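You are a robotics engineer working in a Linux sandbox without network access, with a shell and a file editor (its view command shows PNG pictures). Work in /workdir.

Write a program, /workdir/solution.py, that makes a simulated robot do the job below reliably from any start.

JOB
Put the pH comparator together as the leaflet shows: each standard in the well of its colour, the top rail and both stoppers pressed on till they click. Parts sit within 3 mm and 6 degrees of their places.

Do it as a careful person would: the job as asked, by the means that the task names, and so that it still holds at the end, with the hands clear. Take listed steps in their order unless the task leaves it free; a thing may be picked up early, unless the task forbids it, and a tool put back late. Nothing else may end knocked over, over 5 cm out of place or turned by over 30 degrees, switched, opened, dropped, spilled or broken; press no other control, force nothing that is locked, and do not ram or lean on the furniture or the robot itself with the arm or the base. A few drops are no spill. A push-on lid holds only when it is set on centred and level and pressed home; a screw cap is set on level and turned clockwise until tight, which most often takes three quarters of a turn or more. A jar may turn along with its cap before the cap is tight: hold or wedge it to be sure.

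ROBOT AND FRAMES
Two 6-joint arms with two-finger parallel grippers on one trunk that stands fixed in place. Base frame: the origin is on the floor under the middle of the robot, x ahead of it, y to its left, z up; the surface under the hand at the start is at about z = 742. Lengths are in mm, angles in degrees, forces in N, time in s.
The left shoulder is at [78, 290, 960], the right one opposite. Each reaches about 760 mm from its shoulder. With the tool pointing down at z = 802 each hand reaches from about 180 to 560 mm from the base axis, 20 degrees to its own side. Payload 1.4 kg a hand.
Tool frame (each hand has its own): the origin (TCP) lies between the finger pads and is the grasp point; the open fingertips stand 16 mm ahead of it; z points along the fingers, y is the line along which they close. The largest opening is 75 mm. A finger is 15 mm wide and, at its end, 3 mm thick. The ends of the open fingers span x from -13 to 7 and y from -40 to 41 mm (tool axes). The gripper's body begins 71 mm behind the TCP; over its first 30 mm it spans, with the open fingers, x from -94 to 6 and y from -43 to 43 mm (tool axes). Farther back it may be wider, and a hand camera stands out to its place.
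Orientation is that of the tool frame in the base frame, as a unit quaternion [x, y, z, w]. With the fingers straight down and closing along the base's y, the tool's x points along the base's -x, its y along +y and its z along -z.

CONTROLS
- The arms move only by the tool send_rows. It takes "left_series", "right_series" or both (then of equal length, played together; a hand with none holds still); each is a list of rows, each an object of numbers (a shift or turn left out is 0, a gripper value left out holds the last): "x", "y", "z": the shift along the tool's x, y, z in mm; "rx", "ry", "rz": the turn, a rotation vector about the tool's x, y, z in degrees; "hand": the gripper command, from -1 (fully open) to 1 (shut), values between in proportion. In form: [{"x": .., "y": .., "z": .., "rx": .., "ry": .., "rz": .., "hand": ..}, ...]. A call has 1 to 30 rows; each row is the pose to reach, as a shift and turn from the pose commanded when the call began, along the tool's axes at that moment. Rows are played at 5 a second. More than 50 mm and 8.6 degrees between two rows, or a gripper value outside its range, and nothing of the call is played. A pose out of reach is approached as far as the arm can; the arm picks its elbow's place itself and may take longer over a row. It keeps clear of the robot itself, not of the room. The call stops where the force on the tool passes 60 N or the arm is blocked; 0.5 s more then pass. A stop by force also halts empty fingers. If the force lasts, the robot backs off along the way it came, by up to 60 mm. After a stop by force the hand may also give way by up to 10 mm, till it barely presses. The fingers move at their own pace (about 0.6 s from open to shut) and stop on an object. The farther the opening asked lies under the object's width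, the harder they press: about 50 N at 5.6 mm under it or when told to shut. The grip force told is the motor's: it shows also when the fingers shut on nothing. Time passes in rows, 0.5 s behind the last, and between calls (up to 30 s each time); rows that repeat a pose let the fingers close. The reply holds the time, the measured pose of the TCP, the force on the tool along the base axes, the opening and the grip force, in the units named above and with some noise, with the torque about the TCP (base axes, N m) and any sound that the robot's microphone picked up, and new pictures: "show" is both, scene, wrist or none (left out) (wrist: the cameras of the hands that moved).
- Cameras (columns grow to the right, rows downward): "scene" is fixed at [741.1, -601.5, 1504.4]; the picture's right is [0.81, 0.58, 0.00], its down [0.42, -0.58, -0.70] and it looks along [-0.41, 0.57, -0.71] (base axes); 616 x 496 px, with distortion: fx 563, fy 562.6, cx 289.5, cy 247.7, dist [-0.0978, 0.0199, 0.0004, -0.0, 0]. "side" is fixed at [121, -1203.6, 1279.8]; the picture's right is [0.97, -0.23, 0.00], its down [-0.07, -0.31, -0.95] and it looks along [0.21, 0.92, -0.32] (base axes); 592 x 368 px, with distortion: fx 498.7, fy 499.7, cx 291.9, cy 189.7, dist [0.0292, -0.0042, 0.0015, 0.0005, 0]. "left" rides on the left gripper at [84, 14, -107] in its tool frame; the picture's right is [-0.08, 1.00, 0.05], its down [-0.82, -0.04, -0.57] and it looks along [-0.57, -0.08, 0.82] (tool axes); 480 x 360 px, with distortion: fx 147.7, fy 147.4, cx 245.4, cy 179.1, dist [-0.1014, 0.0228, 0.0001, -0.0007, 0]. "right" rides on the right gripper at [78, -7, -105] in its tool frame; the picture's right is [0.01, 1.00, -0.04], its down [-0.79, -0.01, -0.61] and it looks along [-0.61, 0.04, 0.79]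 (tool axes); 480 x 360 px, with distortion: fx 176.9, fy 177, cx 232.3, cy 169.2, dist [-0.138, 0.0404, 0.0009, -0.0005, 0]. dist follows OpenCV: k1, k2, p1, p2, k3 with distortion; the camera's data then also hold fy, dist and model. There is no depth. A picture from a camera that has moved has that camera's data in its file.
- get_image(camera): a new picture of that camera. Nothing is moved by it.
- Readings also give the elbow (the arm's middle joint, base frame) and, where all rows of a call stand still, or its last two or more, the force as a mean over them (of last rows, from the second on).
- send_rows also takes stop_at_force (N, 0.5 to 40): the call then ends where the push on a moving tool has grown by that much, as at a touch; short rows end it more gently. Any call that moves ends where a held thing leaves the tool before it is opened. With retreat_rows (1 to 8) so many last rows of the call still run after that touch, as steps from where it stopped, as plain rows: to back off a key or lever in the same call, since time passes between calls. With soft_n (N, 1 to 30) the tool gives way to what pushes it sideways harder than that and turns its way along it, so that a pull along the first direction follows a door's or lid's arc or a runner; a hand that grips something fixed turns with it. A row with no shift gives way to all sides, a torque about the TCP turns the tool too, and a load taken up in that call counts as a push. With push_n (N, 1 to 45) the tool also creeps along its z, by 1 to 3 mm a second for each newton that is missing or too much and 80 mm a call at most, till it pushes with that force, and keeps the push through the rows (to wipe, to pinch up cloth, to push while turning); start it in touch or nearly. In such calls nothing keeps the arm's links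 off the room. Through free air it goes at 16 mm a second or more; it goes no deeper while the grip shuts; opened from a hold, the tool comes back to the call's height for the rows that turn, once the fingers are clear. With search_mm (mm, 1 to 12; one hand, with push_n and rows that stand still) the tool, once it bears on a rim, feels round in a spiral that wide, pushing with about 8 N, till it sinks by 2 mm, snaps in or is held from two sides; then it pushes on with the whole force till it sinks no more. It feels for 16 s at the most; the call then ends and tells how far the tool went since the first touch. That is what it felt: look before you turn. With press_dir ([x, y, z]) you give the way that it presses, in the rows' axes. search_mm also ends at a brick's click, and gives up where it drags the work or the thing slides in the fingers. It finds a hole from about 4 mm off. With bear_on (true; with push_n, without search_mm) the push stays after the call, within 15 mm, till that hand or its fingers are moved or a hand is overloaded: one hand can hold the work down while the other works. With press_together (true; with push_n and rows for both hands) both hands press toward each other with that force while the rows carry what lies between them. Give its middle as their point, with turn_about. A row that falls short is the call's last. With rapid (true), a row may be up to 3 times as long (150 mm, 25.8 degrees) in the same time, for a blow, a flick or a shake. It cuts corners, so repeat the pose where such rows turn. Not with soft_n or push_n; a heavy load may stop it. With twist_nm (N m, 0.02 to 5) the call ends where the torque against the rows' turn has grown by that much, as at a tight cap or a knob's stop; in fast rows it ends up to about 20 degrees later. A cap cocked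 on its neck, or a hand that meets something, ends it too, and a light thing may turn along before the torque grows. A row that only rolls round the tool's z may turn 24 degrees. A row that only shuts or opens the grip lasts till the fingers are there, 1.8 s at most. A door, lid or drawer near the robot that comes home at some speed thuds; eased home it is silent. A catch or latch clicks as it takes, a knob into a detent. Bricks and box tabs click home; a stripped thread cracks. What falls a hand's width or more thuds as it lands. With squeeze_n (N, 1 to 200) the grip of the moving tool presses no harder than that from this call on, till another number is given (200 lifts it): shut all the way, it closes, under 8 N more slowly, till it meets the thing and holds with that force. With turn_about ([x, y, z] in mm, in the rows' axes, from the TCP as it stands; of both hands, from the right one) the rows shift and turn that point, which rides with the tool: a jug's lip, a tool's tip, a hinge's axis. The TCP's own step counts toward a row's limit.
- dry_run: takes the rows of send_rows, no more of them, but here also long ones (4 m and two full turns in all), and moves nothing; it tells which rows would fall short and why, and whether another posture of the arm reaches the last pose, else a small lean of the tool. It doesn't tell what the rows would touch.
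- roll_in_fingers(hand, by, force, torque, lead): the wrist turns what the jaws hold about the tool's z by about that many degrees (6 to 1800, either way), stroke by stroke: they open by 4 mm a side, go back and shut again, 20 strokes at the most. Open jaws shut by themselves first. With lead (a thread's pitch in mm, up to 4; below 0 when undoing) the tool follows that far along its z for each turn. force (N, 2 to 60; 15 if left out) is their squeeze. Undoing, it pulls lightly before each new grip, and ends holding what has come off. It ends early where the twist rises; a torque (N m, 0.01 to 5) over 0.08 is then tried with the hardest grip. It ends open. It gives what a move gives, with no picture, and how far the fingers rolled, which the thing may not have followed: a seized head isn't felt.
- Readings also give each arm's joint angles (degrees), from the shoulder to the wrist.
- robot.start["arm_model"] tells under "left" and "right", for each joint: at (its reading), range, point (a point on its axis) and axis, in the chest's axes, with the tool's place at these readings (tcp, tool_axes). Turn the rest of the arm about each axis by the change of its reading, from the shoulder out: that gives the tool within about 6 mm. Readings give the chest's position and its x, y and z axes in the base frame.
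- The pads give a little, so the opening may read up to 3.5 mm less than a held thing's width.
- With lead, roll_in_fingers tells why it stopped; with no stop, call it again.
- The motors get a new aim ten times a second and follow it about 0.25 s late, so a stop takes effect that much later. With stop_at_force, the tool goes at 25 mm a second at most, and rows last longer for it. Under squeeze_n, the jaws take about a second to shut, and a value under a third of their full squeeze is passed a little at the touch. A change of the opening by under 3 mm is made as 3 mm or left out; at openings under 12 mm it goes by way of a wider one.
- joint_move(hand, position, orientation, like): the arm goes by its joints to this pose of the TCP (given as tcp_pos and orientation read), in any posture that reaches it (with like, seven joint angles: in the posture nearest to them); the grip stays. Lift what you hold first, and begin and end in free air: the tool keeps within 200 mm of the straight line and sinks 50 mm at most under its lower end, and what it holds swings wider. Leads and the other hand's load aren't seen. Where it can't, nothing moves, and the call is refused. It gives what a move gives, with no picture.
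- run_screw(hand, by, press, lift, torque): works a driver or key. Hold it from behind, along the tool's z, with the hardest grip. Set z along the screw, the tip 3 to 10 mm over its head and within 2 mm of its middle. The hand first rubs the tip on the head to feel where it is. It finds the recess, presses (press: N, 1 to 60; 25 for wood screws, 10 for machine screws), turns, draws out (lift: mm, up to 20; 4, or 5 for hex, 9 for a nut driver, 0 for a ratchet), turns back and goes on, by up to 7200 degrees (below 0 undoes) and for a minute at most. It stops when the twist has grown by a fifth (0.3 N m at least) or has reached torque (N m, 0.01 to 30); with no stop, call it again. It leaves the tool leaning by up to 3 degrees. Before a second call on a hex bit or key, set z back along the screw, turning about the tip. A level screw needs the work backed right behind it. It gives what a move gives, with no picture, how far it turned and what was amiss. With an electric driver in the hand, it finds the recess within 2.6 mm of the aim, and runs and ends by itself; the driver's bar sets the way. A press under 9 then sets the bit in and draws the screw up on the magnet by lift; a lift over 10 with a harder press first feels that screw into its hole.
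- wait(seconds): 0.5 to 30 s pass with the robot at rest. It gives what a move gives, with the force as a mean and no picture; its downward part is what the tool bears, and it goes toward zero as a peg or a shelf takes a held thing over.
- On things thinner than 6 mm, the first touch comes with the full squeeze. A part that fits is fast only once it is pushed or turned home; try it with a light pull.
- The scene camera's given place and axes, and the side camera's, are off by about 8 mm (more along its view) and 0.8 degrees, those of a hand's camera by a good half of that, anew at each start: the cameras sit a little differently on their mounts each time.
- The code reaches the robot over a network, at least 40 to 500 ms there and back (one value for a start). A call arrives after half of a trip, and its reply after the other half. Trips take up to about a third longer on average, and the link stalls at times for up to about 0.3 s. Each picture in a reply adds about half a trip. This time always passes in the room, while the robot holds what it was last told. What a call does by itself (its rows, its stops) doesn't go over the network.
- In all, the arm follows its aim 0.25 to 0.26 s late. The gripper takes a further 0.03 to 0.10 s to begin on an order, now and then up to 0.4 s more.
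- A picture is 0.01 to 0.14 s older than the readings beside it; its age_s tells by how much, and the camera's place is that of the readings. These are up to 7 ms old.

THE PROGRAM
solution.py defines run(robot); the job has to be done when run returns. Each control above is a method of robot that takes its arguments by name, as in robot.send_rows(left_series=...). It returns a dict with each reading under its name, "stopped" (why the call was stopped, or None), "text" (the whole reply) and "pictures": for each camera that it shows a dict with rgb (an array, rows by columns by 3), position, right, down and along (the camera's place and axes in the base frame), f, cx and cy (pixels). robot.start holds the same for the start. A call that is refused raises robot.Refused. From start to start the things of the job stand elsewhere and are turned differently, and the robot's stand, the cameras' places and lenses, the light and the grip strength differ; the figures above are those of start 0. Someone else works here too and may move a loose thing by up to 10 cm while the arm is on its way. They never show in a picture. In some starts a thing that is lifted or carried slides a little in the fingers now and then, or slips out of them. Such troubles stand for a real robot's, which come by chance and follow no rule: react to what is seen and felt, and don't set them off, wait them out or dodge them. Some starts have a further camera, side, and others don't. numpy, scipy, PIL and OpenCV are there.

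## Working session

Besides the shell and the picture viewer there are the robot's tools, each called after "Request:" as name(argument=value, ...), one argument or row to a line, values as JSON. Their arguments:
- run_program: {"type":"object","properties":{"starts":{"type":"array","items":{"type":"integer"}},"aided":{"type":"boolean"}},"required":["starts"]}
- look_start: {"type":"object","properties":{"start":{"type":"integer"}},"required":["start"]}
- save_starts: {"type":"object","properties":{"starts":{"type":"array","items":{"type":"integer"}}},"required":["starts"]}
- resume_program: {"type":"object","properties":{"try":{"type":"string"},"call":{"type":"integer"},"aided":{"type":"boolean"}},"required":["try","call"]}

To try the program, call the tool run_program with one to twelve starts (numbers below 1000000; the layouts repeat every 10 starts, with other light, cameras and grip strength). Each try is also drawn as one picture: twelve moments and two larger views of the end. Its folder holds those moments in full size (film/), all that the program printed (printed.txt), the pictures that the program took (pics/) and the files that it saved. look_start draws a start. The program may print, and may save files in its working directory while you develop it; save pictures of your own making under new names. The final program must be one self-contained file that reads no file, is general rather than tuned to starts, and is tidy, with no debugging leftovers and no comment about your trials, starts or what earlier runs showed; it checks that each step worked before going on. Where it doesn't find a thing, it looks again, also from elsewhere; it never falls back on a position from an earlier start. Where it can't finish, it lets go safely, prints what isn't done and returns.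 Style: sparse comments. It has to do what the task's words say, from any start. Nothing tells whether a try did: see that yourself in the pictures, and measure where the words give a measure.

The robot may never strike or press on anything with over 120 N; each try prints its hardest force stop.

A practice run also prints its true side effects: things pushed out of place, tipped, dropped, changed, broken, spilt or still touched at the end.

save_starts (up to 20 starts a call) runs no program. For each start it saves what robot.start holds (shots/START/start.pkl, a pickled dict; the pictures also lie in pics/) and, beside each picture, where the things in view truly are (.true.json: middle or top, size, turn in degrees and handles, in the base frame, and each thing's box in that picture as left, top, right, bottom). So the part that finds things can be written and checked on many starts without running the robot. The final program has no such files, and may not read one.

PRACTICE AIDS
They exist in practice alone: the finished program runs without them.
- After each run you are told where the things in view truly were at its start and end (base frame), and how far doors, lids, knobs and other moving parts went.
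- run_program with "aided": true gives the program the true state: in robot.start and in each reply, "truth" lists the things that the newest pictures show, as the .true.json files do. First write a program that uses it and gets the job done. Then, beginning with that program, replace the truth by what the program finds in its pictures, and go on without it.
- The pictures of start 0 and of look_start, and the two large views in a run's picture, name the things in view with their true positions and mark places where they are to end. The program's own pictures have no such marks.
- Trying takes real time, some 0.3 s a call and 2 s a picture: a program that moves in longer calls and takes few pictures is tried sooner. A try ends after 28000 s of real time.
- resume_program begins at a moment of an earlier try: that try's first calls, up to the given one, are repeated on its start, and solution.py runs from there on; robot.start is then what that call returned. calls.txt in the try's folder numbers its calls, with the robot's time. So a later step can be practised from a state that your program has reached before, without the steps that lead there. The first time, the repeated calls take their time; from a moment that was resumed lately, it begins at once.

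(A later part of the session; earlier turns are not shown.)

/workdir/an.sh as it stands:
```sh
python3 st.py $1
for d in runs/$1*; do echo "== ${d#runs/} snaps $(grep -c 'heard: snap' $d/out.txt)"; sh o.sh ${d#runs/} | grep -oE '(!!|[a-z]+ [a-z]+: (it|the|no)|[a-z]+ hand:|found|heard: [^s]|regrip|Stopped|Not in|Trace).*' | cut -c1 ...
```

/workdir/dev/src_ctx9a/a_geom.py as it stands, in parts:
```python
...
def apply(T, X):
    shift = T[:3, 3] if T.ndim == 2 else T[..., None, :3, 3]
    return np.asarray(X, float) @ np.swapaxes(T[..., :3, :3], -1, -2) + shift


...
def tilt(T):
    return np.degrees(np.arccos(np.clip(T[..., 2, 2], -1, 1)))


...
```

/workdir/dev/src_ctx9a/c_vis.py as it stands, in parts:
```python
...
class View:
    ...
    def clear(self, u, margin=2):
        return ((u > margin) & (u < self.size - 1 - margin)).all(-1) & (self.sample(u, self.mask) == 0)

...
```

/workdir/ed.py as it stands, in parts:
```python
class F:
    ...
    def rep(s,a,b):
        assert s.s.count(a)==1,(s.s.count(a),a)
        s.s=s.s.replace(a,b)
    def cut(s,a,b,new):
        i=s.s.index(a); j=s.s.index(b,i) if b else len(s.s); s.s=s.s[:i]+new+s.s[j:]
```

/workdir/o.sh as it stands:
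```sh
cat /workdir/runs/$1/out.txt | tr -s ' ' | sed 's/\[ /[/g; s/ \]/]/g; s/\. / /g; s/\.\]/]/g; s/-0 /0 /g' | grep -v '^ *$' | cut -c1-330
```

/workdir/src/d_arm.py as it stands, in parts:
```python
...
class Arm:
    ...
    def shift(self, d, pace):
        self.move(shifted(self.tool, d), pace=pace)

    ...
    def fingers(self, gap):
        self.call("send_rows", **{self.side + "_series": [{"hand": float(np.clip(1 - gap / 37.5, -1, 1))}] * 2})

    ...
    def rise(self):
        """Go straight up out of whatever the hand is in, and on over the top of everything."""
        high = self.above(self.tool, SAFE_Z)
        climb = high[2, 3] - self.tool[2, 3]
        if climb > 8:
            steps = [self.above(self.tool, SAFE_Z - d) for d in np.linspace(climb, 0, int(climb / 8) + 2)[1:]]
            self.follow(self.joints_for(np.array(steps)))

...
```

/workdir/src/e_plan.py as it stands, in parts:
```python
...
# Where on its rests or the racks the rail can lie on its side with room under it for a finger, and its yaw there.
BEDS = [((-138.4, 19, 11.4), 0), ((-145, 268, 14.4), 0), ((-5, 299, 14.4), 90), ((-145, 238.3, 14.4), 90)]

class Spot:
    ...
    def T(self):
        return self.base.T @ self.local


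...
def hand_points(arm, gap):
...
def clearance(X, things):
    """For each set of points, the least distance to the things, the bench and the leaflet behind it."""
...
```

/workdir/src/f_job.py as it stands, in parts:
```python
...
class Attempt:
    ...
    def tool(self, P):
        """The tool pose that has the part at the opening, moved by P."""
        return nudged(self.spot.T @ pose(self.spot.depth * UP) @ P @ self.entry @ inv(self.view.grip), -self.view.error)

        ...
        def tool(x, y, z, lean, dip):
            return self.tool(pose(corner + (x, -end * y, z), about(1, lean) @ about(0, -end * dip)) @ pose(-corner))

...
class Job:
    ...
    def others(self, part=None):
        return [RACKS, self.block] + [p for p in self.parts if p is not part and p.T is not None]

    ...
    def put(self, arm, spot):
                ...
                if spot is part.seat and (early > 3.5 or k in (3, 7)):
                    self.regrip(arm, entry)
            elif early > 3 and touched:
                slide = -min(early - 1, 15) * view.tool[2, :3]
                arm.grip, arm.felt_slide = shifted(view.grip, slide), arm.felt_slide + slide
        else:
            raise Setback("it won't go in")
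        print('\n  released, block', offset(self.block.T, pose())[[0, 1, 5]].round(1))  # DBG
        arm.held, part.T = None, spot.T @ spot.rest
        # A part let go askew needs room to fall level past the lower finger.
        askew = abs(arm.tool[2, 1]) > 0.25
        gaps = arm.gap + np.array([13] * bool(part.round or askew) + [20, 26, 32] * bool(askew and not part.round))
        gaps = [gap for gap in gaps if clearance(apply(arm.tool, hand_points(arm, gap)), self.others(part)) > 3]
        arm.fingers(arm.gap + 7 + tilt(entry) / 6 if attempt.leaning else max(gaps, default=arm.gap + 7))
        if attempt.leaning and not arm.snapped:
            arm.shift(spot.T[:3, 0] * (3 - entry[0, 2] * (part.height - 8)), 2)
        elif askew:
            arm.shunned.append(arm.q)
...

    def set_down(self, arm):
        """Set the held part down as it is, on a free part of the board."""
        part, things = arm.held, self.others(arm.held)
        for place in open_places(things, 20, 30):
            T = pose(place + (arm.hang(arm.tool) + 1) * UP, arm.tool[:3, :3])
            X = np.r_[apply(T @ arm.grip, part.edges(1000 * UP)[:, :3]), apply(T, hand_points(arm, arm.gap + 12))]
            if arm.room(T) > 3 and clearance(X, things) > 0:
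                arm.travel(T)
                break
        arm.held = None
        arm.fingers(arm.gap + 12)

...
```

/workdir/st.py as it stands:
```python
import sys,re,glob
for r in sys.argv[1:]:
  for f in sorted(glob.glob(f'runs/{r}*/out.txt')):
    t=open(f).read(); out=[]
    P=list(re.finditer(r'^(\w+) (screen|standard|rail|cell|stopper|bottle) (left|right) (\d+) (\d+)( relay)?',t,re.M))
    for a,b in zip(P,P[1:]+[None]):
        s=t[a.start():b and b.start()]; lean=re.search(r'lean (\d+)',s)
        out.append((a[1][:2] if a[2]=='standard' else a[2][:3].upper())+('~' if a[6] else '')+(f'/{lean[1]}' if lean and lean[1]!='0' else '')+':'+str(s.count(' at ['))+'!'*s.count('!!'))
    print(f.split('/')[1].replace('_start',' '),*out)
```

View /workdir/runs/044_start8/film.png

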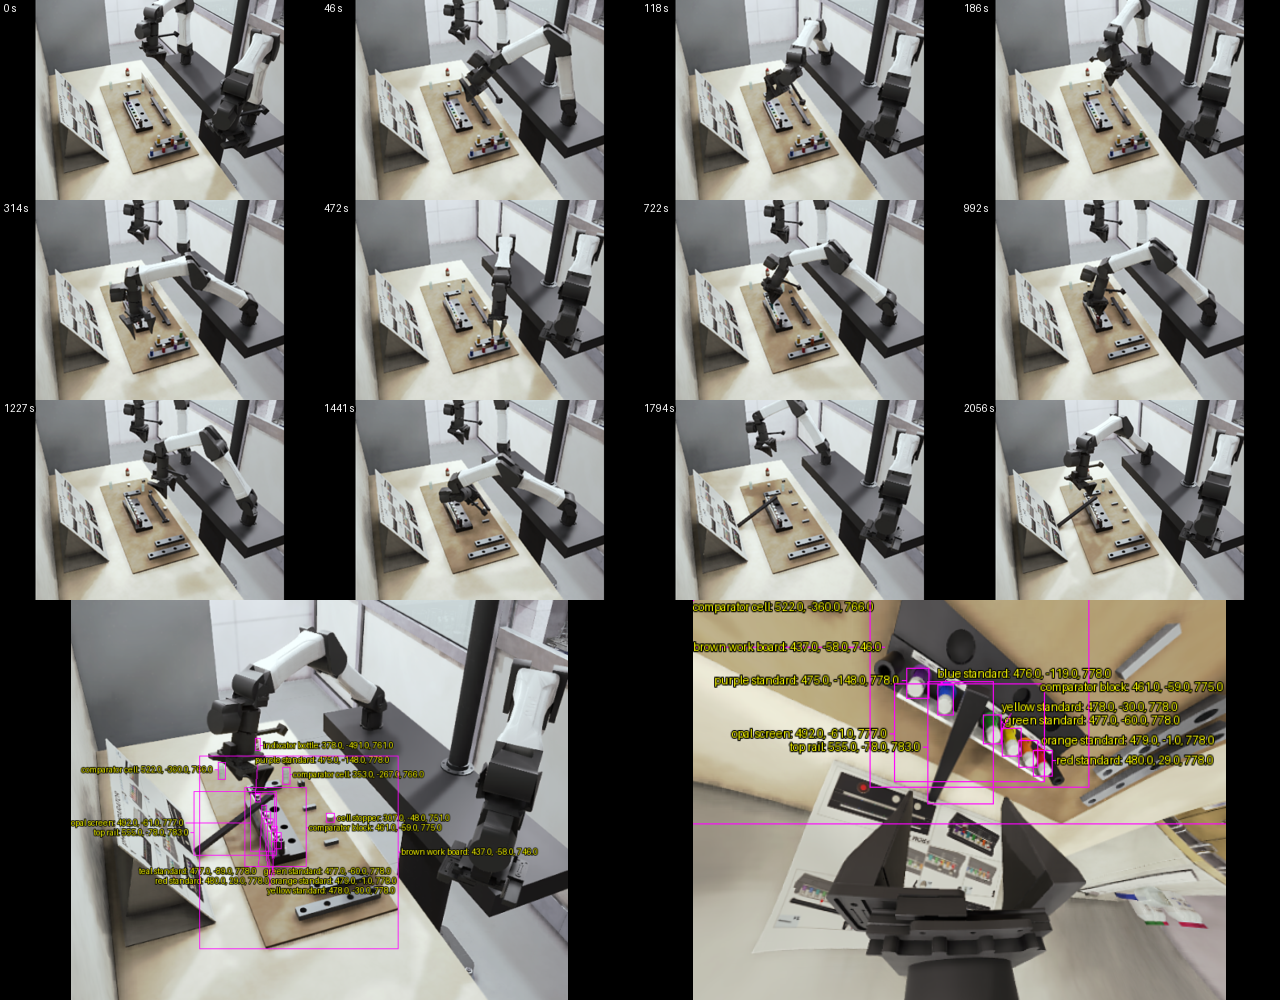

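```bash
cd /workdir && cat > e.py <<'E'
from ed import F
with F('e_plan') as f:
    f.rep(''', ((-5, 299, 14.4), 90), ((-145, 238.3, 14.4), 90)]''',''', ((-5, 299, 14.4), 90)]''')
with F('f_job') as f:
    f.cut('''        arm.held, part.T = None, spot.T @ spot.rest
''','''    def set_down''','''        self.release(attempt)

    def release(self, attempt):
        """Let go of a part in its spot and draw clear."""
        arm, part, spot, entry = attempt.arm, attempt.part, attempt.spot, attempt.entry
        arm.held, part.T = None, spot.T @ spot.rest
        # A part let go askew needs room to fall level past the lower finger.
        askew = bool(abs(arm.tool[2, 1]) > 0.25)
        gaps = arm.gap + np.array([7] + [13] * bool(part.round or askew) + [20, 26, 32] * (askew and not part.round))
        free = np.array([clearance(apply(arm.tool, hand_points(arm, gap)), self.others(part)) for gap in gaps])
        arm.fingers(gaps[0] + tilt(entry) / 6 if attempt.leaning else gaps[free > min(3, free[0] - 0.2)].max())
        if attempt.leaning and not arm.snapped:
            arm.shift(spot.T[:3, 0] * (3 - entry[0, 2] * (part.height - 8)), 2)
        elif askew:
            arm.shunned.append(arm.q)
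            arm.shift(-22 * arm.tool[:3, 2], 3)
        arm.rise()

''')
E
cat ed.py; python3 e.py; grep -n -A22 'released, block' src/f_job.py | cut -c1-130; sh b.sh x_full
```

```text
class F:
    def __init__(s,p): s.p='/workdir/src/'+p+'.py'; s.s=open(s.p).read()
    def __enter__(s): return s
    def __exit__(s,e,*a):
        if e is None: open(s.p,'w').write(s.s)
    def rep(s,a,b):
        assert s.s.count(a)==1,(s.s.count(a),a)
        s.s=s.s.replace(a,b)
    def cut(s,a,b,new):
        i=s.s.index(a); j=s.s.index(b,i) if b else len(s.s); s.s=s.s[:i]+new+s.s[j:]
370:        print('\n  released, block', offset(self.block.T, pose())[[0, 1, 5]].round(1))  # DBG
371-        self.release(attempt)
372-
373-    def release(self, attempt):
374-        """Let go of a part in its spot and draw clear."""
375-        arm, part, spot, entry = attempt.arm, attempt.part, attempt.spot, attempt.entry
376-        arm.held, part.T = None, spot.T @ spot.rest
377-        # A part let go askew needs room to fall level past the lower finger.
378-        askew = bool(abs(arm.tool[2, 1]) > 0.25)
379-        gaps = arm.gap + np.array([7] + [13] * bool(part.round or askew) + [20, 26, 32] * (askew and not part.round))
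380-        free = np.array([clearance(apply(arm.tool, hand_points(arm, gap)), self.others(part)) for gap in gaps])
381-        arm.fingers(gaps[0] + tilt(entry) / 6 if attempt.leaning else gaps[free > min(3, free[0] - 0.2)].max())
382-        if attempt.leaning and not arm.snapped:
383-            arm.shift(spot.T[:3, 0] * (3 - entry[0, 2] * (part.height - 8)), 2)
384-        elif askew:
385-            arm.shunned.append(arm.q)
386-            arm.shift(-22 * arm.tool[:3, 2], 3)
387-        arm.rise()
388-
389-    def set_down(self, arm):
390-        """Set the held part down as it is, on a free part of the board."""
391-        part, things = arm.held, self.others(arm.held)
392-        for place in open_places(things, 20, 30):
```

Request:
run_program(
  starts=[120,121,122,123,124,125,126,127,128,129,108,113],
)

```text
start 120: the program ran to its end; ended at 1193 s after 348 calls; force stops 0; side effects: none; picture: runs/045_start120/film.png
truly, at the start (base frame, mm): green standard middle [468.0, 286.0, 780.0], turned -167.0 degrees; purple standard middle [301.0, 206.0, 780.0], turned 159.0 degrees; orange standard middle [352.0, 274.0, 780.0], turned -172.0 degrees; blue standard middle [295.0, 268.0, 780.0], turned -149.0 degrees; red standard middle [417.0, 218.0, 780.0], turned 113.0 degrees; teal standard middle [407.0, 254.0, 780.0], turned 72.0 degrees; yellow standard middle [359.0, 212.0, 780.0], turned 149.0 degrees; opal screen middle [332.0, -287.0, 779.0], turned -81.0 degrees; comparator cell middle [510.0, -260.0, 775.0], turned -117.0 degrees; comparator cell middle [464.0, -303.0, 775.0], turned -138.0 degrees; indicator bottle middle [545.0, -316.0, 778.0], turned 158.0 degrees; top rail middle [342.0, -24.0, 764.0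], turned -86.0 degrees; cell stopper middle [365.0, -193.0, 760.0], turned -65.0 degrees; cell stopper middle [382.0, -99.0, 760.0], turned 8.0 degrees; brown work board middle [446.0, -28.0, 755.0], turned -84.0 degrees; comparator block middle [472.0, -25.0, 785.0], turned -84.0 degrees
truly, at the end (base frame, mm): green standard middle [468.0, 286.0, 780.0], turned -167.0 degrees; purple standard middle [301.0, 206.0, 780.0], turned 159.0 degrees; orange standard middle [352.0, 274.0, 780.0], turned -172.0 degrees; blue standard middle [295.0, 268.0, 780.0], turned -149.0 degrees; red standard middle [417.0, 218.0, 780.0], turned 113.0 degrees; teal standard middle [407.0, 254.0, 780.0], turned 72.0 degrees; yellow standard middle [359.0, 212.0, 780.0], turned 149.0 degrees; opal screen middle [510.0, -44.0, 752.0], turned 95.0 degrees; comparator cell middle [510.0, -260.0, 775.0], turned -117.0 degrees; comparator cell middle [465.0, -303.0, 775.0], turned -138.0 degrees; indicator bottle middle [545.0, -316.0, 778.0], turned 158.0 degrees; top rail middle [343.0, -24.0, 764.0], turned -86.0 degrees; cell stopper middle [365.0, -193.0, 760.0], turned -65.0 degrees; cell stopper middle [382.0, -99.0, 760.0], turned 15.0 degrees
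opal screen purple standard cpu 291 pics 108

start 121: the program ran to its end; ended at 2284 s after 836 calls; force stops 0; side effects: none; picture: runs/045_start121/film.png
truly, at the start (base frame, mm): green standard middle [527.0, 326.0, 770.0], turned -56.0 degrees; purple standard middle [563.0, 368.0, 770.0], turned 59.0 degrees; orange standard middle [464.0, 378.0, 770.0], turned 34.0 degrees; blue standard middle [519.0, 386.0, 770.0], turned -36.0 degrees; red standard middle [416.0, 311.0, 770.0], turned -153.0 degrees; teal standard middle [383.0, 365.0, 770.0], turned 88.0 degrees; yellow standard middle [472.0, 318.0, 770.0], turned -47.0 degrees; opal screen middle [482.0, -166.0, 769.0], turned 98.0 degrees; comparator cell middle [452.0, -141.0, 765.0], turned 152.0 degrees; comparator cell middle [546.0, -194.0, 765.0], turned 168.0 degrees; indicator bottle middle [604.0, -293.0, 761.0], turned 162.0 degrees; top rail middle [419.0, 170.0, 751.0], turned 108.0 degrees; cell stopper middle [674.0, -158.0, 750.0], turned -10.0 degrees; cell stopper middle [544.0, -299.0, 743.0], turned -167.0 degrees
truly, at the end (base frame, mm): green standard middle [620.0, 109.0, 777.0], turned -52.0 degrees; purple standard middle [624.0, 20.0, 777.0], turned 64.0 degrees; orange standard middle [617.0, 169.0, 777.0], turned 29.0 degrees; blue standard middle [622.0, 50.0, 777.0], turned -61.0 degrees; red standard middle [616.0, 199.0, 777.0], turned -138.0 degrees; teal standard middle [621.0, 80.0, 777.0], turned 58.0 degrees; yellow standard middle [618.0, 139.0, 777.0], turned -43.0 degrees; opal screen middle [634.0, 109.0, 776.0], turned 93.0 degrees; comparator cell middle [578.0, 122.0, 773.0], turned 176.0 degrees; comparator cell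 middle [576.0, 182.0, 773.0], turned -143.0 degrees; indicator bottle middle [583.0, 41.0, 775.0], turned -163.0 degrees; top rail middle [619.0, 109.0, 809.0], turned 93.0 degrees; cell stopper middle [578.0, 122.0, 799.0], turned 34.0 degrees; cell stopper middle [576.0, 182.0, 799.0], turned -123.0 degrees
DONE cpu 353 pics 212

start 122: the program ran to its end; ended at 1365 s after 549 calls; force stops 0; side effects: none; picture: runs/045_start122/film.png
truly, at the start (base frame, mm): green standard middle [553.0, 108.0, 766.0], turned 160.0 degrees; purple standard middle [452.0, 87.0, 766.0], turned 24.0 degrees; orange standard middle [503.0, 59.0, 766.0], turned -43.0 degrees; blue standard middle [510.0, 146.0, 766.0], turned -131.0 degrees; red standard middle [566.0, 144.0, 766.0], turned 142.0 degrees; teal standard middle [464.0, 126.0, 766.0], turned 79.0 degrees; yellow standard middle [608.0, 164.0, 766.0], turned -37.0 degrees; opal screen middle [436.0, -397.0, 766.0], turned 88.0 degrees; comparator cell middle [464.0, -494.0, 762.0], turned 161.0 degrees; comparator cell middle [416.0, -218.0, 762.0], turned -73.0 degrees; indicator bottle middle [550.0, -542.0, 757.0], turned 23.0 degrees; top rail middle [453.0, -158.0, 751.0], turned 88.0 degrees; cell stopper middle [537.0, -327.0, 747.0], turned -16.0 degrees; cell stopper middle [486.0, -244.0, 747.0], turned 77.0 degrees; brown work board middle [561.0, -155.0, 742.0], turned -92.0 degrees; comparator block middle [585.0, -156.0, 771.0], turned -92.0 degrees
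truly, at the end (base frame, mm): green standard middle [602.0, -156.0, 774.0], turned 122.0 degrees; purple standard middle [599.0, -246.0, 774.0], turned -36.0 degrees; orange standard middle [603.0, -96.0, 774.0], turned -83.0 degrees; blue standard middle [600.0, -216.0, 774.0], turned 180.0 degrees; red standard middle [605.0, -67.0, 774.0], turned 112.0 degrees; teal standard middle [601.0, -186.0, 774.0], turned 29.0 degrees; yellow standard middle [603.0, -126.0, 774.0], turned -108.0 degrees; opal screen middle [617.0, -158.0, 773.0], turned -92.0 degrees; comparator cell middle [564.0, -80.0, 769.0], turned -150.0 degrees; comparator cell middle [562.0, -140.0, 769.0], turned -72.0 degrees; indicator bottle middle [560.0, -223.0, 772.0], turned 53.0 degrees; top rail middle [602.0, -156.0, 806.0], turned 88.0 degrees; cell stopper middle [562.0, -140.0, 796.0], turned -9.0 degrees; cell stopper middle [564.0, -80.0, 796.0], turned 119.0 degrees
DONE cpu 143 pics 118

start 123: the program ran to its end; ended at 1398 s after 561 calls; force stops 0; side effects: none; picture: runs/045_start123/film.png
truly, at the start (base frame, mm): green standard middle [438.0, 276.0, 782.0], turned 120.0 degrees; purple standard middle [562.0, 246.0, 782.0], turned -86.0 degrees; orange standard middle [558.0, 306.0, 782.0], turned -140.0 degrees; blue standard middle [604.0, 336.0, 782.0], turned 45.0 degrees; red standard middle [486.0, 323.0, 782.0], turned -20.0 degrees; teal standard middle [496.0, 266.0, 782.0], turned -31.0 degrees; yellow standard middle [451.0, 239.0, 782.0], turned 77.0 degrees; opal screen middle [490.0, -255.0, 781.0], turned 107.0 degrees; comparator cell middle [543.0, -324.0, 777.0], turned 74.0 degrees; comparator cell middle [440.0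, -342.0, 770.0], turned 47.0 degrees; indicator bottle middle [630.0, -398.0, 773.0], turned 150.0 degrees; top rail middle [501.0, 215.0, 760.0], turned 6.0 degrees; cell stopper middle [526.0, -164.0, 762.0], turned 165.0 degrees; cell stopper middle [425.0, -122.0, 755.0], turned -49.0 degrees
truly, at the end (base frame, mm): green standard middle [624.0, 13.0, 789.0], turned 129.0 degrees; purple standard middle [629.0, -76.0, 789.0], turned -136.0 degrees; orange standard middle [619.0, 72.0, 789.0], turned -140.0 degrees; blue standard middle [627.0, -46.0, 789.0], turned 38.0 degrees; red standard middle [617.0, 102.0, 789.0], turned -20.0 degrees; teal standard middle [625.0, -17.0, 789.0], turned -31.0 degrees; yellow standard middle [621.0, 43.0, 789.0], turned 77.0 degrees; opal screen middle [638.0, 14.0, 788.0], turned -86.0 degrees; comparator cell middle [582.0, 25.0, 785.0], turned 118.0 degrees; comparator cell middle [579.0, 84.0, 785.0], turned 88.0 degrees; indicator bottle middle [588.0, -55.0, 787.0], turned -169.0 degrees; top rail middle [623.0, 13.0, 821.0], turned -86.0 degrees; cell stopper middle [582.0, 25.0, 811.0], turned -163.0 degrees; cell stopper middle [579.0, 84.0, 811.0], turned -69.0 degrees
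DONE cpu 127 pics 110

start 124: the program ran to its end; ended at 1724 s after 633 calls; force stops 0; side effects: none; picture: runs/045_start124/film.png
truly, at the start (base frame, mm): green standard middle [379.0, 254.0, 768.0], turned 15.0 degrees; purple standard middle [419.0, 327.0, 768.0], turned -93.0 degrees; orange standard middle [323.0, 240.0, 768.0], turned 67.0 degrees; blue standard middle [364.0, 314.0, 768.0], turned 87.0 degrees; red standard middle [251.0, 262.0, 768.0], turned 76.0 degrees; teal standard middle [268.0, 226.0, 768.0], turned 75.0 degrees; yellow standard middle [308.0, 300.0, 768.0], turned 163.0 degrees; opal screen middle [403.0, -250.0, 767.0], turned 100.0 degrees; comparator cell middle [369.0, -128.0, 763.0], turned 130.0 degrees; comparator cell middle [532.0, -214.0, 763.0], turned 61.0 degrees; indicator bottle middle [591.0, -258.0, 766.0], turned -95.0 degrees; top rail middle [308.0, 72.0, 751.0], turned -68.0 degrees; cell stopper middle [408.0, -385.0, 740.0], turned -42.0 degrees; cell stopper middle [308.0, -151.0, 740.0], turned -133.0 degrees; brown work board middle [442.0, 20.0, 743.0], turned -76.0 degrees; comparator block middle [466.0, 26.0, 772.0], turned -76.0 degrees
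truly, at the end (base frame, mm): green standard middle [482.0, 30.0, 775.0], turned 45.0 degrees; purple standard middle [505.0, -59.0, 775.0], turned -91.0 degrees; orange standard middle [467.0, 88.0, 775.0], turned 137.0 degrees; blue standard middle [498.0, -30.0, 775.0], turned 68.0 degrees; red standard middle [459.0, 117.0, 775.0], turned 176.0 degrees; teal standard middle [490.0, 0.0, 775.0], turned 5.0 degrees; yellow standard middle [474.0, 58.0, 775.0], turned 123.0 degrees; opal screen middle [498.0, 33.0, 774.0], turned 104.0 degrees; comparator cell middle [438.0, 34.0, 770.0], turned 120.0 degrees; comparator cell middle [424.0, 93.0, 770.0], turned 91.0 degrees; indicator bottle middle [459.0, -47.0, 773.0], turned -75.0 degrees; top rail middle [482.0, 29.0, 808.0], turned -76.0 degrees; cell stopper middle [424.0, 93.0, 797.0], turned 15.0 degrees; cell stopper middle [438.0, 34.0, 797.0], turned -63.0 degrees
DONE cpu 240 pics 131

start 125: the program ran to its end; ended at 1042 s after 435 calls; force stops 0; side effects: none; picture: runs/045_start125/film.png
truly, at the start (base frame, mm): green standard middle [335.0, 217.0, 783.0], turned 12.0 degrees; purple standard middle [400.0, 162.0, 783.0], turned -66.0 degrees; orange standard middle [457.0, 169.0, 783.0], turned -68.0 degrees; blue standard middle [463.0, 211.0, 783.0], turned -41.0 degrees; red standard middle [401.0, 203.0, 783.0], turned -50.0 degrees; teal standard middle [342.0, 155.0, 783.0], turned -113.0 degrees; yellow standard middle [507.0, 238.0, 783.0], turned 179.0 degrees; opal screen middle [404.0, -339.0, 782.0], turned 97.0 degrees; comparator cell middle [352.0, -188.0, 778.0], turned -4.0 degrees; comparator cell middle [509.0, -337.0, 778.0], turned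 38.0 degrees; indicator bottle middle [513.0, -471.0, 773.0], turned -177.0 degrees; top rail middle [398.0, -69.0, 766.0], turned 97.0 degrees; cell stopper middle [430.0, -306.0, 762.0], turned -54.0 degrees; cell stopper middle [536.0, -245.0, 762.0], turned 114.0 degrees; brown work board middle [492.0, -74.0, 758.0], turned -83.0 degrees; comparator block middle [517.0, -71.0, 787.0], turned -83.0 degrees
truly, at the end (base frame, mm): green standard middle [536.0, -70.0, 790.0], turned -38.0 degrees; purple standard middle [547.0, -161.0, 790.0], turned -116.0 degrees; orange standard middle [528.0, -9.0, 790.0], turned -48.0 degrees; blue standard middle [543.0, -131.0, 790.0], turned -92.0 degrees; red standard middle [524.0, 22.0, 790.0], turned -20.0 degrees; teal standard middle [539.0, -100.0, 790.0], turned -163.0 degrees; yellow standard middle [532.0, -40.0, 790.0], turned 179.0 degrees; opal screen middle [551.0, -67.0, 789.0], turned -83.0 degrees; comparator cell middle [492.0, -60.0, 785.0], turned -15.0 degrees; comparator cell middle [485.0, 1.0, 785.0], turned 79.0 degrees; indicator bottle middle [503.0, -144.0, 788.0], turned -137.0 degrees; top rail middle [535.0, -70.0, 823.0], turned -83.0 degrees; cell stopper middle [492.0, -60.0, 812.0], turned -23.0 degrees; cell stopper middle [485.0, 1.0, 812.0], turned -136.0 degrees
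DONE cpu 102 pics 98

start 126: the program ran to its end; ended at 1486 s after 541 calls; force stops 0; side effects: none; picture: runs/045_start126/film.png
truly, at the start (base frame, mm): green standard middle [329.0, 269.0, 782.0], turned -92.0 degrees; purple standard middle [356.0, 233.0, 782.0], turned -80.0 degrees; orange standard middle [288.0, 195.0, 782.0], turned -154.0 degrees; blue standard middle [288.0, 284.0, 782.0], turned 19.0 degrees; red standard middle [411.0, 215.0, 782.0], turned 111.0 degrees; teal standard middle [458.0, 315.0, 782.0], turned 42.0 degrees; yellow standard middle [402.0, 305.0, 782.0], turned 65.0 degrees; opal screen middle [381.0, -254.0, 781.0], turned 95.0 degrees; comparator cell middle [433.0, -367.0, 777.0], turned -125.0 degrees; comparator cell middle [563.0, -254.0, 777.0], turned 128.0 degrees; indicator bottle middle [472.0, -406.0, 772.0], turned 41.0 degrees; top rail middle [348.0, -6.0, 765.0], turned 107.0 degrees; cell stopper middle [512.0, -152.0, 761.0], turned 18.0 degrees; cell stopper middle [412.0, -235.0, 761.0], turned 15.0 degrees; brown work board middle [462.0, 3.0, 757.0], turned -80.0 degrees; comparator block middle [486.0, 7.0, 786.0], turned -80.0 degrees
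truly, at the end (base frame, mm): green standard middle [504.0, 12.0, 789.0], turned -32.0 degrees; purple standard middle [521.0, -79.0, 789.0], turned -130.0 degrees; orange standard middle [492.0, 72.0, 789.0], turned -74.0 degrees; blue standard middle [515.0, -48.0, 789.0], turned -41.0 degrees; red standard middle [487.0, 103.0, 789.0], turned 151.0 degrees; teal standard middle [510.0, -19.0, 789.0], turned 52.0 degrees; yellow standard middle [498.0, 42.0, 789.0], turned 74.0 degrees; opal screen middle [519.0, 14.0, 788.0], turned 101.0 degrees; comparator cell middle [449.0, 80.0, 784.0], turned -76.0 degrees; comparator cell middle [461.0, 19.0, 784.0], turned 157.0 degrees; indicator bottle middle [476.0, -64.0, 787.0], turned 81.0 degrees; top rail middle [504.0, 12.0, 822.0], turned -79.0 degrees; cell stopper middle [461.0, 19.0, 811.0], turned -13.0 degrees; cell stopper middle [449.0, 80.0, 811.0], turned 46.0 degrees
DONE cpu 93 pics 106

start 127: the program ran to its end; ended at 1544 s after 534 calls; force stops 0; side effects: none; picture: runs/045_start127/film.png
truly, at the start (base frame, mm): green standard middle [472.0, 45.0, 768.0], turned 61.0 degrees; purple standard middle [528.0, 38.0, 768.0], turned 63.0 degrees; orange standard middle [472.0, 135.0, 768.0], turned -129.0 degrees; blue standard middle [396.0, 71.0, 768.0], turned 177.0 degrees; red standard middle [423.0, 113.0, 768.0], turned 40.0 degrees; teal standard middle [592.0, 92.0, 768.0], turned 168.0 degrees; yellow standard middle [533.0, 127.0, 768.0], turned 70.0 degrees; opal screen middle [355.0, -434.0, 767.0], turned 83.0 degrees; comparator cell middle [376.0, -578.0, 756.0], turned 18.0 degrees; comparator cell middle [423.0, -366.0, 764.0], turned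 -118.0 degrees; indicator bottle middle [483.0, -545.0, 766.0], turned -101.0 degrees; top rail middle [416.0, -106.0, 752.0], turned -83.0 degrees; cell stopper middle [324.0, -269.0, 741.0], turned 39.0 degrees; cell stopper middle [308.0, -523.0, 748.0], turned -28.0 degrees; brown work board middle [503.0, -202.0, 744.0], turned -97.0 degrees; comparator block middle [528.0, -205.0, 773.0], turned -97.0 degrees
truly, at the end (base frame, mm): green standard middle [545.0, -208.0, 776.0], turned 11.0 degrees; purple standard middle [534.0, -298.0, 776.0], turned 13.0 degrees; orange standard middle [553.0, -147.0, 776.0], turned -178.0 degrees; blue standard middle [537.0, -268.0, 776.0], turned 127.0 degrees; red standard middle [556.0, -117.0, 776.0], turned 0.0 degrees; teal standard middle [541.0, -237.0, 776.0], turned 117.0 degrees; yellow standard middle [549.0, -177.0, 776.0], turned 20.0 degrees; opal screen middle [560.0, -209.0, 775.0], turned -97.0 degrees; comparator cell middle [514.0, -128.0, 771.0], turned 78.0 degrees; comparator cell middle [506.0, -187.0, 771.0], turned -98.0 degrees; indicator bottle middle [496.0, -271.0, 774.0], turned -81.0 degrees; top rail middle [545.0, -208.0, 808.0], turned -97.0 degrees; cell stopper middle [506.0, -187.0, 798.0], turned 70.0 degrees; cell stopper middle [514.0, -128.0, 798.0], turned 62.0 degrees; comparator block middle [529.0, -206.0, 773.0], turned -97.0 degrees; brown work board middle [503.0, -202.0, 744.0], turned -97.0 degrees
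DONE cpu 249 pics 123

start 128: the program ran to its end; ended at 1248 s after 504 calls; force stops 0; side effects: none; picture: runs/045_start128/film.png
truly, at the start (base frame, mm): green standard middle [327.0, 181.0, 770.0], turned -56.0 degrees; purple standard middle [384.0, 240.0, 770.0], turned -79.0 degrees; orange standard middle [381.0, 202.0, 770.0], turned 115.0 degrees; blue standard middle [495.0, 237.0, 770.0], turned -127.0 degrees; red standard middle [440.0, 238.0, 770.0], turned 7.0 degrees; teal standard middle [329.0, 241.0, 770.0], turned 31.0 degrees; yellow standard middle [438.0, 178.0, 770.0], turned 2.0 degrees; opal screen middle [316.0, -298.0, 769.0], turned 89.0 degrees; comparator cell middle [522.0, -360.0, 766.0], turned 114.0 degrees; comparator cell middle [352.0, -267.0, 766.0], turned 4.0 degrees; indicator bottle middle [378.0, -491.0, 761.0], turned -137.0 degrees; top rail middle [340.0, -37.0, 755.0], turned 89.0 degrees; cell stopper middle [414.0, -346.0, 751.0], turned -151.0 degrees; cell stopper middle [307.0, -48.0, 751.0], turned 30.0 degrees; comparator block middle [461.0, -59.0, 775.0], turned -91.0 degrees; brown work board middle [437.0, -58.0, 746.0], turned -91.0 degrees
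truly, at the end (base frame, mm): green standard middle [477.0, -60.0, 778.0], turned -117.0 degrees; purple standard middle [475.0, -149.0, 778.0], turned -150.0 degrees; orange standard middle [480.0, -1.0, 778.0], turned 145.0 degrees; blue standard middle [476.0, -120.0, 778.0], turned -128.0 degrees; red standard middle [481.0, 28.0, 778.0], turned 26.0 degrees; teal standard middle [477.0, -91.0, 778.0], turned 88.0 degrees; yellow standard middle [478.0, -31.0, 778.0], turned 21.0 degrees; opal screen middle [493.0, -62.0, 777.0], turned 88.0 degrees; comparator cell middle [441.0, 14.0, 773.0], turned 154.0 degrees; comparator cell middle [439.0, -44.0, 773.0], turned 3.0 degrees; indicator bottle middle [436.0, -126.0, 776.0], turned -97.0 degrees; top rail middle [478.0, -61.0, 809.0], turned 88.0 degrees; cell stopper middle [441.0, 14.0, 799.0], turned -103.0 degrees; cell stopper middle [439.0, -44.0, 799.0], turned -11.0 degrees
DONE cpu 96 pics 104

start 129: the program ran to its end; ended at 1260 s after 517 calls; force stops 0; side effects: none; picture: runs/045_start129/film.png
truly, at the start (base frame, mm): green standard middle [478.0, 34.0, 772.0], turned -117.0 degrees; purple standard middle [596.0, 16.0, 772.0], turned -5.0 degrees; orange standard middle [537.0, 25.0, 772.0], turned -94.0 degrees; blue standard middle [463.0, 88.0, 772.0], turned 154.0 degrees; red standard middle [603.0, 107.0, 772.0], turned 154.0 degrees; teal standard middle [665.0, 70.0, 772.0], turned -161.0 degrees; yellow standard middle [547.0, 89.0, 772.0], turned 173.0 degrees; opal screen middle [397.0, -474.0, 771.0], turned 81.0 degrees; comparator cell middle [465.0, -402.0, 767.0], turned -130.0 degrees; comparator cell middle [384.0, -369.0, 767.0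], turned -36.0 degrees; indicator bottle middle [458.0, -519.0, 770.0], turned -126.0 degrees; top rail middle [447.0, -191.0, 755.0], turned 76.0 degrees; cell stopper middle [392.0, -250.0, 751.0], turned -67.0 degrees; cell stopper middle [438.0, -483.0, 751.0], turned -135.0 degrees; brown work board middle [561.0, -236.0, 746.0], turned -99.0 degrees; comparator block middle [586.0, -240.0, 777.0], turned -99.0 degrees
truly, at the end (base frame, mm): green standard middle [615.0, -241.0, 780.0], turned -171.0 degrees; purple standard middle [594.0, -335.0, 780.0], turned -59.0 degrees; orange standard middle [628.0, -180.0, 780.0], turned -127.0 degrees; blue standard middle [601.0, -304.0, 780.0], turned 101.0 degrees; red standard middle [635.0, -148.0, 780.0], turned 112.0 degrees; teal standard middle [608.0, -273.0, 780.0], turned 138.0 degrees; yellow standard middle [622.0, -211.0, 780.0], turned 130.0 degrees; opal screen middle [630.0, -246.0, 779.0], turned -102.0 degrees; comparator cell middle [577.0, -217.0, 775.0], turned -112.0 degrees; comparator cell middle [591.0, -155.0, 775.0], turned 1.0 degrees; indicator bottle middle [558.0, -303.0, 778.0], turned -100.0 degrees; top rail middle [615.0, -242.0, 814.0], turned 78.0 degrees; cell stopper middle [591.0, -155.0, 803.0], turned -40.0 degrees; cell stopper middle [577.0, -217.0, 803.0], turned -88.0 degrees
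DONE cpu 124 pics 113

start 108: the program ran to its end; ended at 1369 s after 542 calls; force stops 0; side effects: none; picture: runs/045_start108/film.png
truly, at the start (base frame, mm): green standard middle [327.0, 181.0, 770.0], turned -56.0 degrees; purple standard middle [384.0, 240.0, 770.0], turned -79.0 degrees; orange standard middle [381.0, 202.0, 770.0], turned 115.0 degrees; blue standard middle [495.0, 237.0, 770.0], turned -127.0 degrees; red standard middle [440.0, 238.0, 770.0], turned 7.0 degrees; teal standard middle [329.0, 241.0, 770.0], turned 31.0 degrees; yellow standard middle [438.0, 178.0, 770.0], turned 2.0 degrees; opal screen middle [316.0, -298.0, 769.0], turned 89.0 degrees; comparator cell middle [522.0, -360.0, 766.0], turned 114.0 degrees; comparator cell middle [352.0, -267.0, 766.0], turned 4.0 degrees; indicator bottle middle [378.0, -491.0, 761.0], turned -137.0 degrees; top rail middle [340.0, -37.0, 755.0], turned 89.0 degrees; cell stopper middle [414.0, -346.0, 751.0], turned -151.0 degrees; cell stopper middle [307.0, -48.0, 751.0], turned 30.0 degrees; brown work board middle [437.0, -58.0, 746.0], turned -91.0 degrees; comparator block middle [461.0, -59.0, 775.0], turned -91.0 degrees
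truly, at the end (base frame, mm): green standard middle [478.0, -59.0, 778.0], turned -117.0 degrees; purple standard middle [475.0, -148.0, 778.0], turned -149.0 degrees; orange standard middle [479.0, -1.0, 778.0], turned 145.0 degrees; blue standard middle [476.0, -119.0, 778.0], turned -127.0 degrees; red standard middle [481.0, 29.0, 778.0], turned 26.0 degrees; teal standard middle [477.0, -89.0, 778.0], turned 90.0 degrees; yellow standard middle [479.0, -30.0, 778.0], turned 21.0 degrees; opal screen middle [493.0, -59.0, 777.0], turned 88.0 degrees; comparator cell middle [440.0, 16.0, 773.0], turned 165.0 degrees; comparator cell middle [438.0, -44.0, 773.0], turned -4.0 degrees; indicator bottle middle [436.0, -126.0, 776.0], turned -107.0 degrees; top rail middle [478.0, -60.0, 809.0], turned 88.0 degrees; cell stopper middle [438.0, -44.0, 799.0], turned -102.0 degrees; cell stopper middle [440.0, 16.0, 799.0], turned 58.0 degrees
DONE cpu 99 pics 105

start 113: the program ran to its end; ended at 1756 s after 729 calls; force stops 0; side effects: none; picture: runs/045_start113/film.png
truly, at the start (base frame, mm): green standard middle [438.0, 276.0, 782.0], turned 120.0 degrees; purple standard middle [562.0, 246.0, 782.0], turned -86.0 degrees; orange standard middle [558.0, 306.0, 782.0], turned -140.0 degrees; blue standard middle [604.0, 336.0, 782.0], turned 45.0 degrees; red standard middle [486.0, 323.0, 782.0], turned -20.0 degrees; teal standard middle [496.0, 266.0, 782.0], turned -31.0 degrees; yellow standard middle [451.0, 239.0, 782.0], turned 77.0 degrees; opal screen middle [490.0, -255.0, 781.0], turned 107.0 degrees; comparator cell middle [543.0, -324.0, 777.0], turned 74.0 degrees; comparator cell middle [440.0, -342.0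, 770.0], turned 47.0 degrees; indicator bottle middle [630.0, -398.0, 773.0], turned 150.0 degrees; top rail middle [501.0, 215.0, 760.0], turned 6.0 degrees; cell stopper middle [526.0, -164.0, 762.0], turned 165.0 degrees; cell stopper middle [425.0, -122.0, 755.0], turned -49.0 degrees
truly, at the end (base frame, mm): green standard middle [660.0, 17.0, 789.0], turned 108.0 degrees; purple standard middle [643.0, -71.0, 789.0], turned -149.0 degrees; orange standard middle [671.0, 75.0, 789.0], turned -176.0 degrees; blue standard middle [649.0, -42.0, 789.0], turned 22.0 degrees; red standard middle [677.0, 104.0, 789.0], turned -33.0 degrees; teal standard middle [655.0, -13.0, 789.0], turned -55.0 degrees; yellow standard middle [666.0, 46.0, 789.0], turned 64.0 degrees; opal screen middle [676.0, 14.0, 788.0], turned -101.0 degrees; comparator cell middle [624.0, 39.0, 785.0], turned 114.0 degrees; comparator cell middle [635.0, 97.0, 785.0], turned 90.0 degrees; indicator bottle middle [609.0, -41.0, 787.0], turned -165.0 degrees; top rail middle [660.0, 16.0, 821.0], turned 79.0 degrees; cell stopper middle [624.0, 39.0, 811.0], turned -160.0 degrees; cell stopper middle [635.0, 97.0, 811.0], turned -61.0 degrees
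DONE cpu 159 pics 142
```

```bash
cd /workdir && sh an.sh 045; df -h . | tail -1
```

```text
045 108 SCR:2 pu:1 bl:2 te:1 gr:1 ye:1 or:1 re:1 RAI/3:1 CEL:1 CEL:3 STO:1 STO:1 BOT:1
045 113 SCR/27:3 pu~:1 pu:1 bl:1 te:1 gr:1 ye:2 or:2! or:2 re:4 RAI/15:2 CEL:1 CEL~:1 CEL:1 STO:1 STO:2 BOT:1
045 120 SCR:4! SCR:0
045 121 SCR/6:2 pu:1 bl:2 te:1 gr:1 ye:2 or:2 re:2 RAI/6:1 CEL:1 CEL:15!!!!!! CEL~:1 CEL:1 STO:1 STO~:0 STO~:1 STO:1 BOT:1
045 122 SCR/12:1 pu:1 bl:1 te:1 gr:2 ye~:1 ye:1 or:2 re:1 RAI/6:2 CEL:1 CEL:1 STO:0 STO:1 STO:1 BOT:1
045 123 SCR/27:1 pu~:1 pu:1 bl:2 te:1 gr:1 ye:1 or:1 re:1 RAI/12:1 CEL:1 CEL:1 STO:1 STO:1 BOT:1
045 124 SCR:1 pu:1 bl:2 te:1 gr:1 ye:1 or:1 re:1 RAI:0 RAI~/108:1 RAI~/36:1 RAI:1 CEL:1 CEL:2 STO:1 STO:0 STO:1 BOT:1
045 125 SCR/6:1 pu:1 bl:1 te:1 gr:1 ye:1 or:1 re:1 RAI:1 CEL:1 CEL:1 STO:1 STO:1 BOT:1
045 126 SCR:1 pu:1 bl:2 te:1 gr:1 ye:1 or:1 re:1 RAI:3 CEL:1 CEL:2 STO:2 STO:1 BOT:1
045 127 SCR:1 pu:1 bl:1 te:1 gr:1 ye:1 or:1 re:1 RAI:0! RAI~/108:1 RAI~/36:1 RAI:1 CEL:1 CEL:1 STO:1 STO:1 BOT:1
045 128 SCR:1 pu:3 bl:1 te:1 gr:1 ye:2 or:1 re:1 RAI/3:1 CEL:1 CEL:1 STO:1 STO:1 BOT:1
045 129 SCR/9:1 pu:1 bl:1 te~:1 te:1 gr:1 ye:1 or:2! re:1 RAI/6:2 CEL:1 CEL:1 STO:1 STO:1 BOT:1
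== 045_start108 snaps 3

== 045_start113 snaps 3
 1 found [-29 15 36] 0 0| 1 !! the left hand can't get there| 1 found [-157 239 29] 0 0| 1 left hand: stopped in row 7 (left hand): the arm was blocked (hand on something outside); | 1 found [-170 -101 24] 0 7|
== 045_start120 snaps 0
 1 regrip [-16.3 -6.9 -16.3 2 -3.1 -1] | 1 !! no longer under it| 1 opal screen: the fingers don't get down round it| 1 opal screen: it isn't in its place| 1 found [19 -22 2] 90 -180| 8 opal screen: no hand reaches the place to press| 1 opal screen: no hand can take it from there| 1 found [19 -22 2] 90 0| 8 opal screen: no hand reaches the place to press| 1 opal screen: no hand can take it from there| 1 found [19 -21 2] 90 -180| 8 opal screen: no hand reaches the place to press|
== 045_start121 snaps 3
 1 found [-98 -282 39] 0 0| 1 !! the right hand can't get there| 4 !! no longer under it| 1 !! it won't go in| 1 found [125 -101 2] 90 90| 47 outer cell: no hand reaches the place to press| 1 outer cell: no hand can take it from there| 1 found [117 -95 9] 90 89| 46 outer cell: no hand reaches the place to press| 1 outer cell: no hand can take it from there| 1 found [88 -269 24] 0 0| 1 found [-98 -1 24] 0 0|
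== 045_start122 snaps 3
 1 found [-157 238 29] 0 2| 1 middle stopper: it wasn't between the fingers| 1 found [-137 -157 9] 0 0|
== 045_start123 snaps 3
 1 found [-38 14 36] 0 0|
== 045_start124 snaps 3
 1 top rail: it isn't where it was| 1 found [-183 80 10] 180 4| 1 found [-1 306 24] 90 -90| 1 found [-137 18 13] 0 0| 1 outer stopper: it wasn't between the fingers| 1 found [-171 -456 2] 0 0|
== 045_start125 snaps 3

== 045_start126 snaps 3

== 045_start127 snaps 3
 1 !! right hand: the part slipped out| 1 right hand: the part slipped out| 1 found [-176 72 10] 180 12| 1 found [-158 266 24] 90 2| 1 found [-134 -7 12] 0 1|
== 045_start128 snaps 3

== 045_start129 snaps 3
 1 found [-157 298 29] 0 8| 1 !! no longer under it|
/dev/vda        252G   13G   69G  16% /
```

```bash
cd /workdir && sh o.sh 045_start120 | head -22 | cut -c1-300; echo; sh o.sh 045_start121 | sed -n '/^outer cell/,$p' | grep -v 'no hand reaches' | head -42 | cut -c1-200
```

```text
opal screen right 21 5 1.1 check [-0.1 0 -0.2] 0.55 0.73 1.2 gap 3.0 off [-0.4 -0.8 -0.4]
 lean 0 10.3 2.4 4.0 1.9 
 in hand [0.7 -0.4 -0.2 -0.4 0 0.2] 0.75 0.51 3.8 4.0 3.7 3.2 3.1 2.8 3.9 3.0 3.6 at [-3 3.1 30.4 -2.4 3.2 24.2] way -7 [-0.6 3.6 30.1 -1.7 3.8 21.3] 
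 in hand [0.5 -0.3 -0.4 -0.5 0.4 0.4] 0.6 0.52 3.2 5.6 3.6 5.1 3.7 4.2 5.3 6.5 3.1 at [-1.4 7.3 32.5 1 7.6 21.7] way -7 [5.9 8.7 32.6 6.8 9 21.1] 
 in hand [0.4 -0.4 -0.5 -0.3 0.6 0.3] 0.61 0.47 3.8 6.1 5.8 4.5 3.9 3.0 3.0 2.5 3.2 at [0.2 5.7 31.8 1.5 5.9 22.4] way -7 [2.1 5.9 31.7 3.7 6.2 22] gap 3.0 off [-16.3 -6.9 -16.3]
regrip [-16.3 -6.9 -16.3 2 -3.1 -1] 
 in hand [-0.1 -0.4 -0.1 -0.4 0.3 0.2] 0.44 0 !! no longer under it
 lean 3 1.2 lean 3 1.2 
 in hand [-0.1 -0.3 -0.3 -0.3 0.4 0.1] 0.44 0.66 8.1 at [4.2 5.7 38.1 5.2 6.1 26.3] way -4 [5.1 0.7 23.1 5.1 0.9 15.2] pull [6.4 -3.3 12.2 5.4 -3.3 10.9] 
 released, block [-30.9 -4.6 -0.2]
 lifts [4.6 4.5] 0.41 0.75
1.5 0.7 4 28 [-0.6 0.1 0.3] [-27.5 -59.8 52.1] False
 lifts [4.2 4.1] 0.39 0.75
2.4 0.9 4 29 [0.2 0.9 1.8] [-27.4 -58.8 52.3] False
 lifts [4.5 4.3] 0.4 0.74
opal screen right 15 4 1.9 check [0.5 0 0.5] 0.26 0.71 15.2 opal screen: the fingers don't get down round it
 lifts [-0.4 -0.3] 0.18 0.75
opal screen: it isn't in its place
found [19 -22 2] 90 -180
opal screen: no hand reaches the place to press
opal screen: no hand reaches the place to press
opal screen: no hand reaches the place to press

outer cell right 50 9 1.5 check [-4.5 0 0] 0.27 0.65 1.5 0.5 gap 17.0 off [-0.4 0.4 -0.2]
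 lean 0 0.3 
 in hand [0.1 -0.5 0.1 -0.1 0 0.1] 0.3 0.58 8.4 at [4.1 2.7 27.6] then [11.4 8.2 27.4] 12 [-2.3 -0.9 5.1] 
 in hand [0.1 -0.3 0.1 0.1 0 -0.1] 0.31 0.6 10.5 at [5.1 4.6 27.3] then [12.5 10.2 26.7] 12 [-0.4 -0.1 4.4] 
 in hand [0.1 -0.3 0.1 0.1 0 -0.1] 0.35 0.56 8.4 at [4.5 3.1 26.8] then [10.9 8.3 26.2] 12 [-2.5 -0.9 4.8] 
 in hand [0 0.8 0.1 0 0 0] 0.3 0.59 9.3 at [4.1 5.1 27.1] then [11 11.5 26.4] 12 [-1.4 -0.2 4] 
 in hand [-0.3 -0.1 0 0.2 -0.1 -0.1] 0.31 0.65 9.2 at [5.6 4.6 27.5] then [11.8 11.5 27.7] 12 [-0.8 0 5.4] 
 in hand [4 -0.4 2.9 0.4 0 -0.2] 0.38 0.56 0.6 at [-2.4 -1.3 15.8] then [-1.5 -0.3 9.2] 12 [0.9 1.7 2.1] then [0.9 1.8 8.5] 12 [-1.1 -0.2 3.2] 
 in hand [-0.1 -0.3 0 0 0 -0] 0.34 0.55 !! the right hand can't get there
 lean 0 1.0 
 in hand [1.1 -0.1 2.2 0 -0.2 0] 0.36 0.53 8.0 at [4.5 3.8 11.5] then [10.5 8.8 11.4] 0 [-1 -0.8 4.2] 
 in hand [-0.4 -0.1 -0.3 0.1 0 -0.1] 0.38 0.53 10.5 at [5.1 4.8 14.6] then [12.7 10.1 14] 0 [-3 -2.2 4.8] 
 in hand [-0.2 -0.2 -0.1 0 -0.1 0] 0.4 0.53 9.8 at [6.1 4.1 13.8] then [14.2 9.5 13.5] 0 [-1.4 -1.2 5] 
 in hand [0.1 0 0.2 0.1 -0.1 -0.1] 0.38 0.56 !! no longer under it
 lean 0 0.7 
 in hand [-0.4 -0.2 0 0 -0.2 0] 0.27 0.57 9.6 at [6.8 4.5 13.9] then [15.1 10.2 13.7] 0 [-2 -0.4 3.9] 
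 in hand [-0.1 0 0 0 0 0] 0.45 0.57 !! no longer under it
 lean 0 0.4 
 in hand [0.1 -0.1 0.3 0 -0.1 0] 0.28 0.53 8.6 at [5.6 1.7 13] then [14 7.6 12.6] 0 [-1.5 -1.4 3.8] 
 in hand [0.1 -0.1 0.2 0 0 -0] 0.47 0.57 !! no longer under it
 lean 0 1.5 
 in hand [0 -0.1 0.2 0 0 0] 0.27 0.57 9.3 at [7.6 5.8 13] then [15.2 10.9 12.7] 0 [-1.7 -1.7 4.3] 
 in hand [0.3 -0.1 0.3 0.2 -0.1 -0.1] 0.48 0.58 !! no longer under it
 lean 0 0.6 
 in hand [0.1 -0.1 0.3 -0.1 -0.1 0] 0.26 0.58 9.3 at [2.8 2.1 13.3] then [11.2 7.8 13] 0 [-1.4 -0.1 3.6] !! it won't go in
 lean 0 1.1 
 in hand [3.6 0 3.5 0.2 -0.1 -0.1] 0.26 0.55 5.4 5.1 5.7 4.3 4.1 5.1 4.3 3.1 at [0.9 0 8.1] then [6.8 0.5 7.8] 0 [-2.5 -0.8 4.6] 
 in hand [0.5 0 0.5 -0.1 0 0.1] 0.32 0.58 3.1 1.8 at [-3.2 0.5 1] then [1.1 0.6 0.8] 0 [-5.5 -0.7 3.5] 
 released, block [16.9 11.6 -5.3]
found [125 -101 2] 90 90
outer cell: no hand can take it from there
found [117 -95 9] 90 89
outer cell: no hand can take it from there
found [88 -269 24] 0 0
outer cell right 50 25 relay 1.6 check [0.3 0 0] 0.38 0.64 0.9 gap 17.0 off [0.8 -0.8 0.7]
 lean 0 1.1 
 in hand [0.2 0.3 0.1 -0.2 0 0.1] 0.57 0.57 1.2 at [-0.8 0.6 4.2] then [-0.5 0.8 -0.4] 0 [-1 0.3 2.3] 
 released, block [16.1 11.4 -5.4]
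found [-98 -1 24] 0 0
outer cell left 21 4 1.4 check [1.3 -0.1 0] 0.38 0.56 1.4 0.8 gap 17.5 off [-0.1 -0.5 -0.3]
 lean 0 0.9 
 in hand [0.2 -0.1 -0.1 -0.1 0.2 0] 0.46 0.55 1.1 1.4 0.7 at [-1.3 0.8 15.6] then [0.5 0.5 9.8] 12 [-0.1 -0.8 3.7] then [0.9 0.5 -0.4] 12 [0.5 -0.3 3.6] 
```

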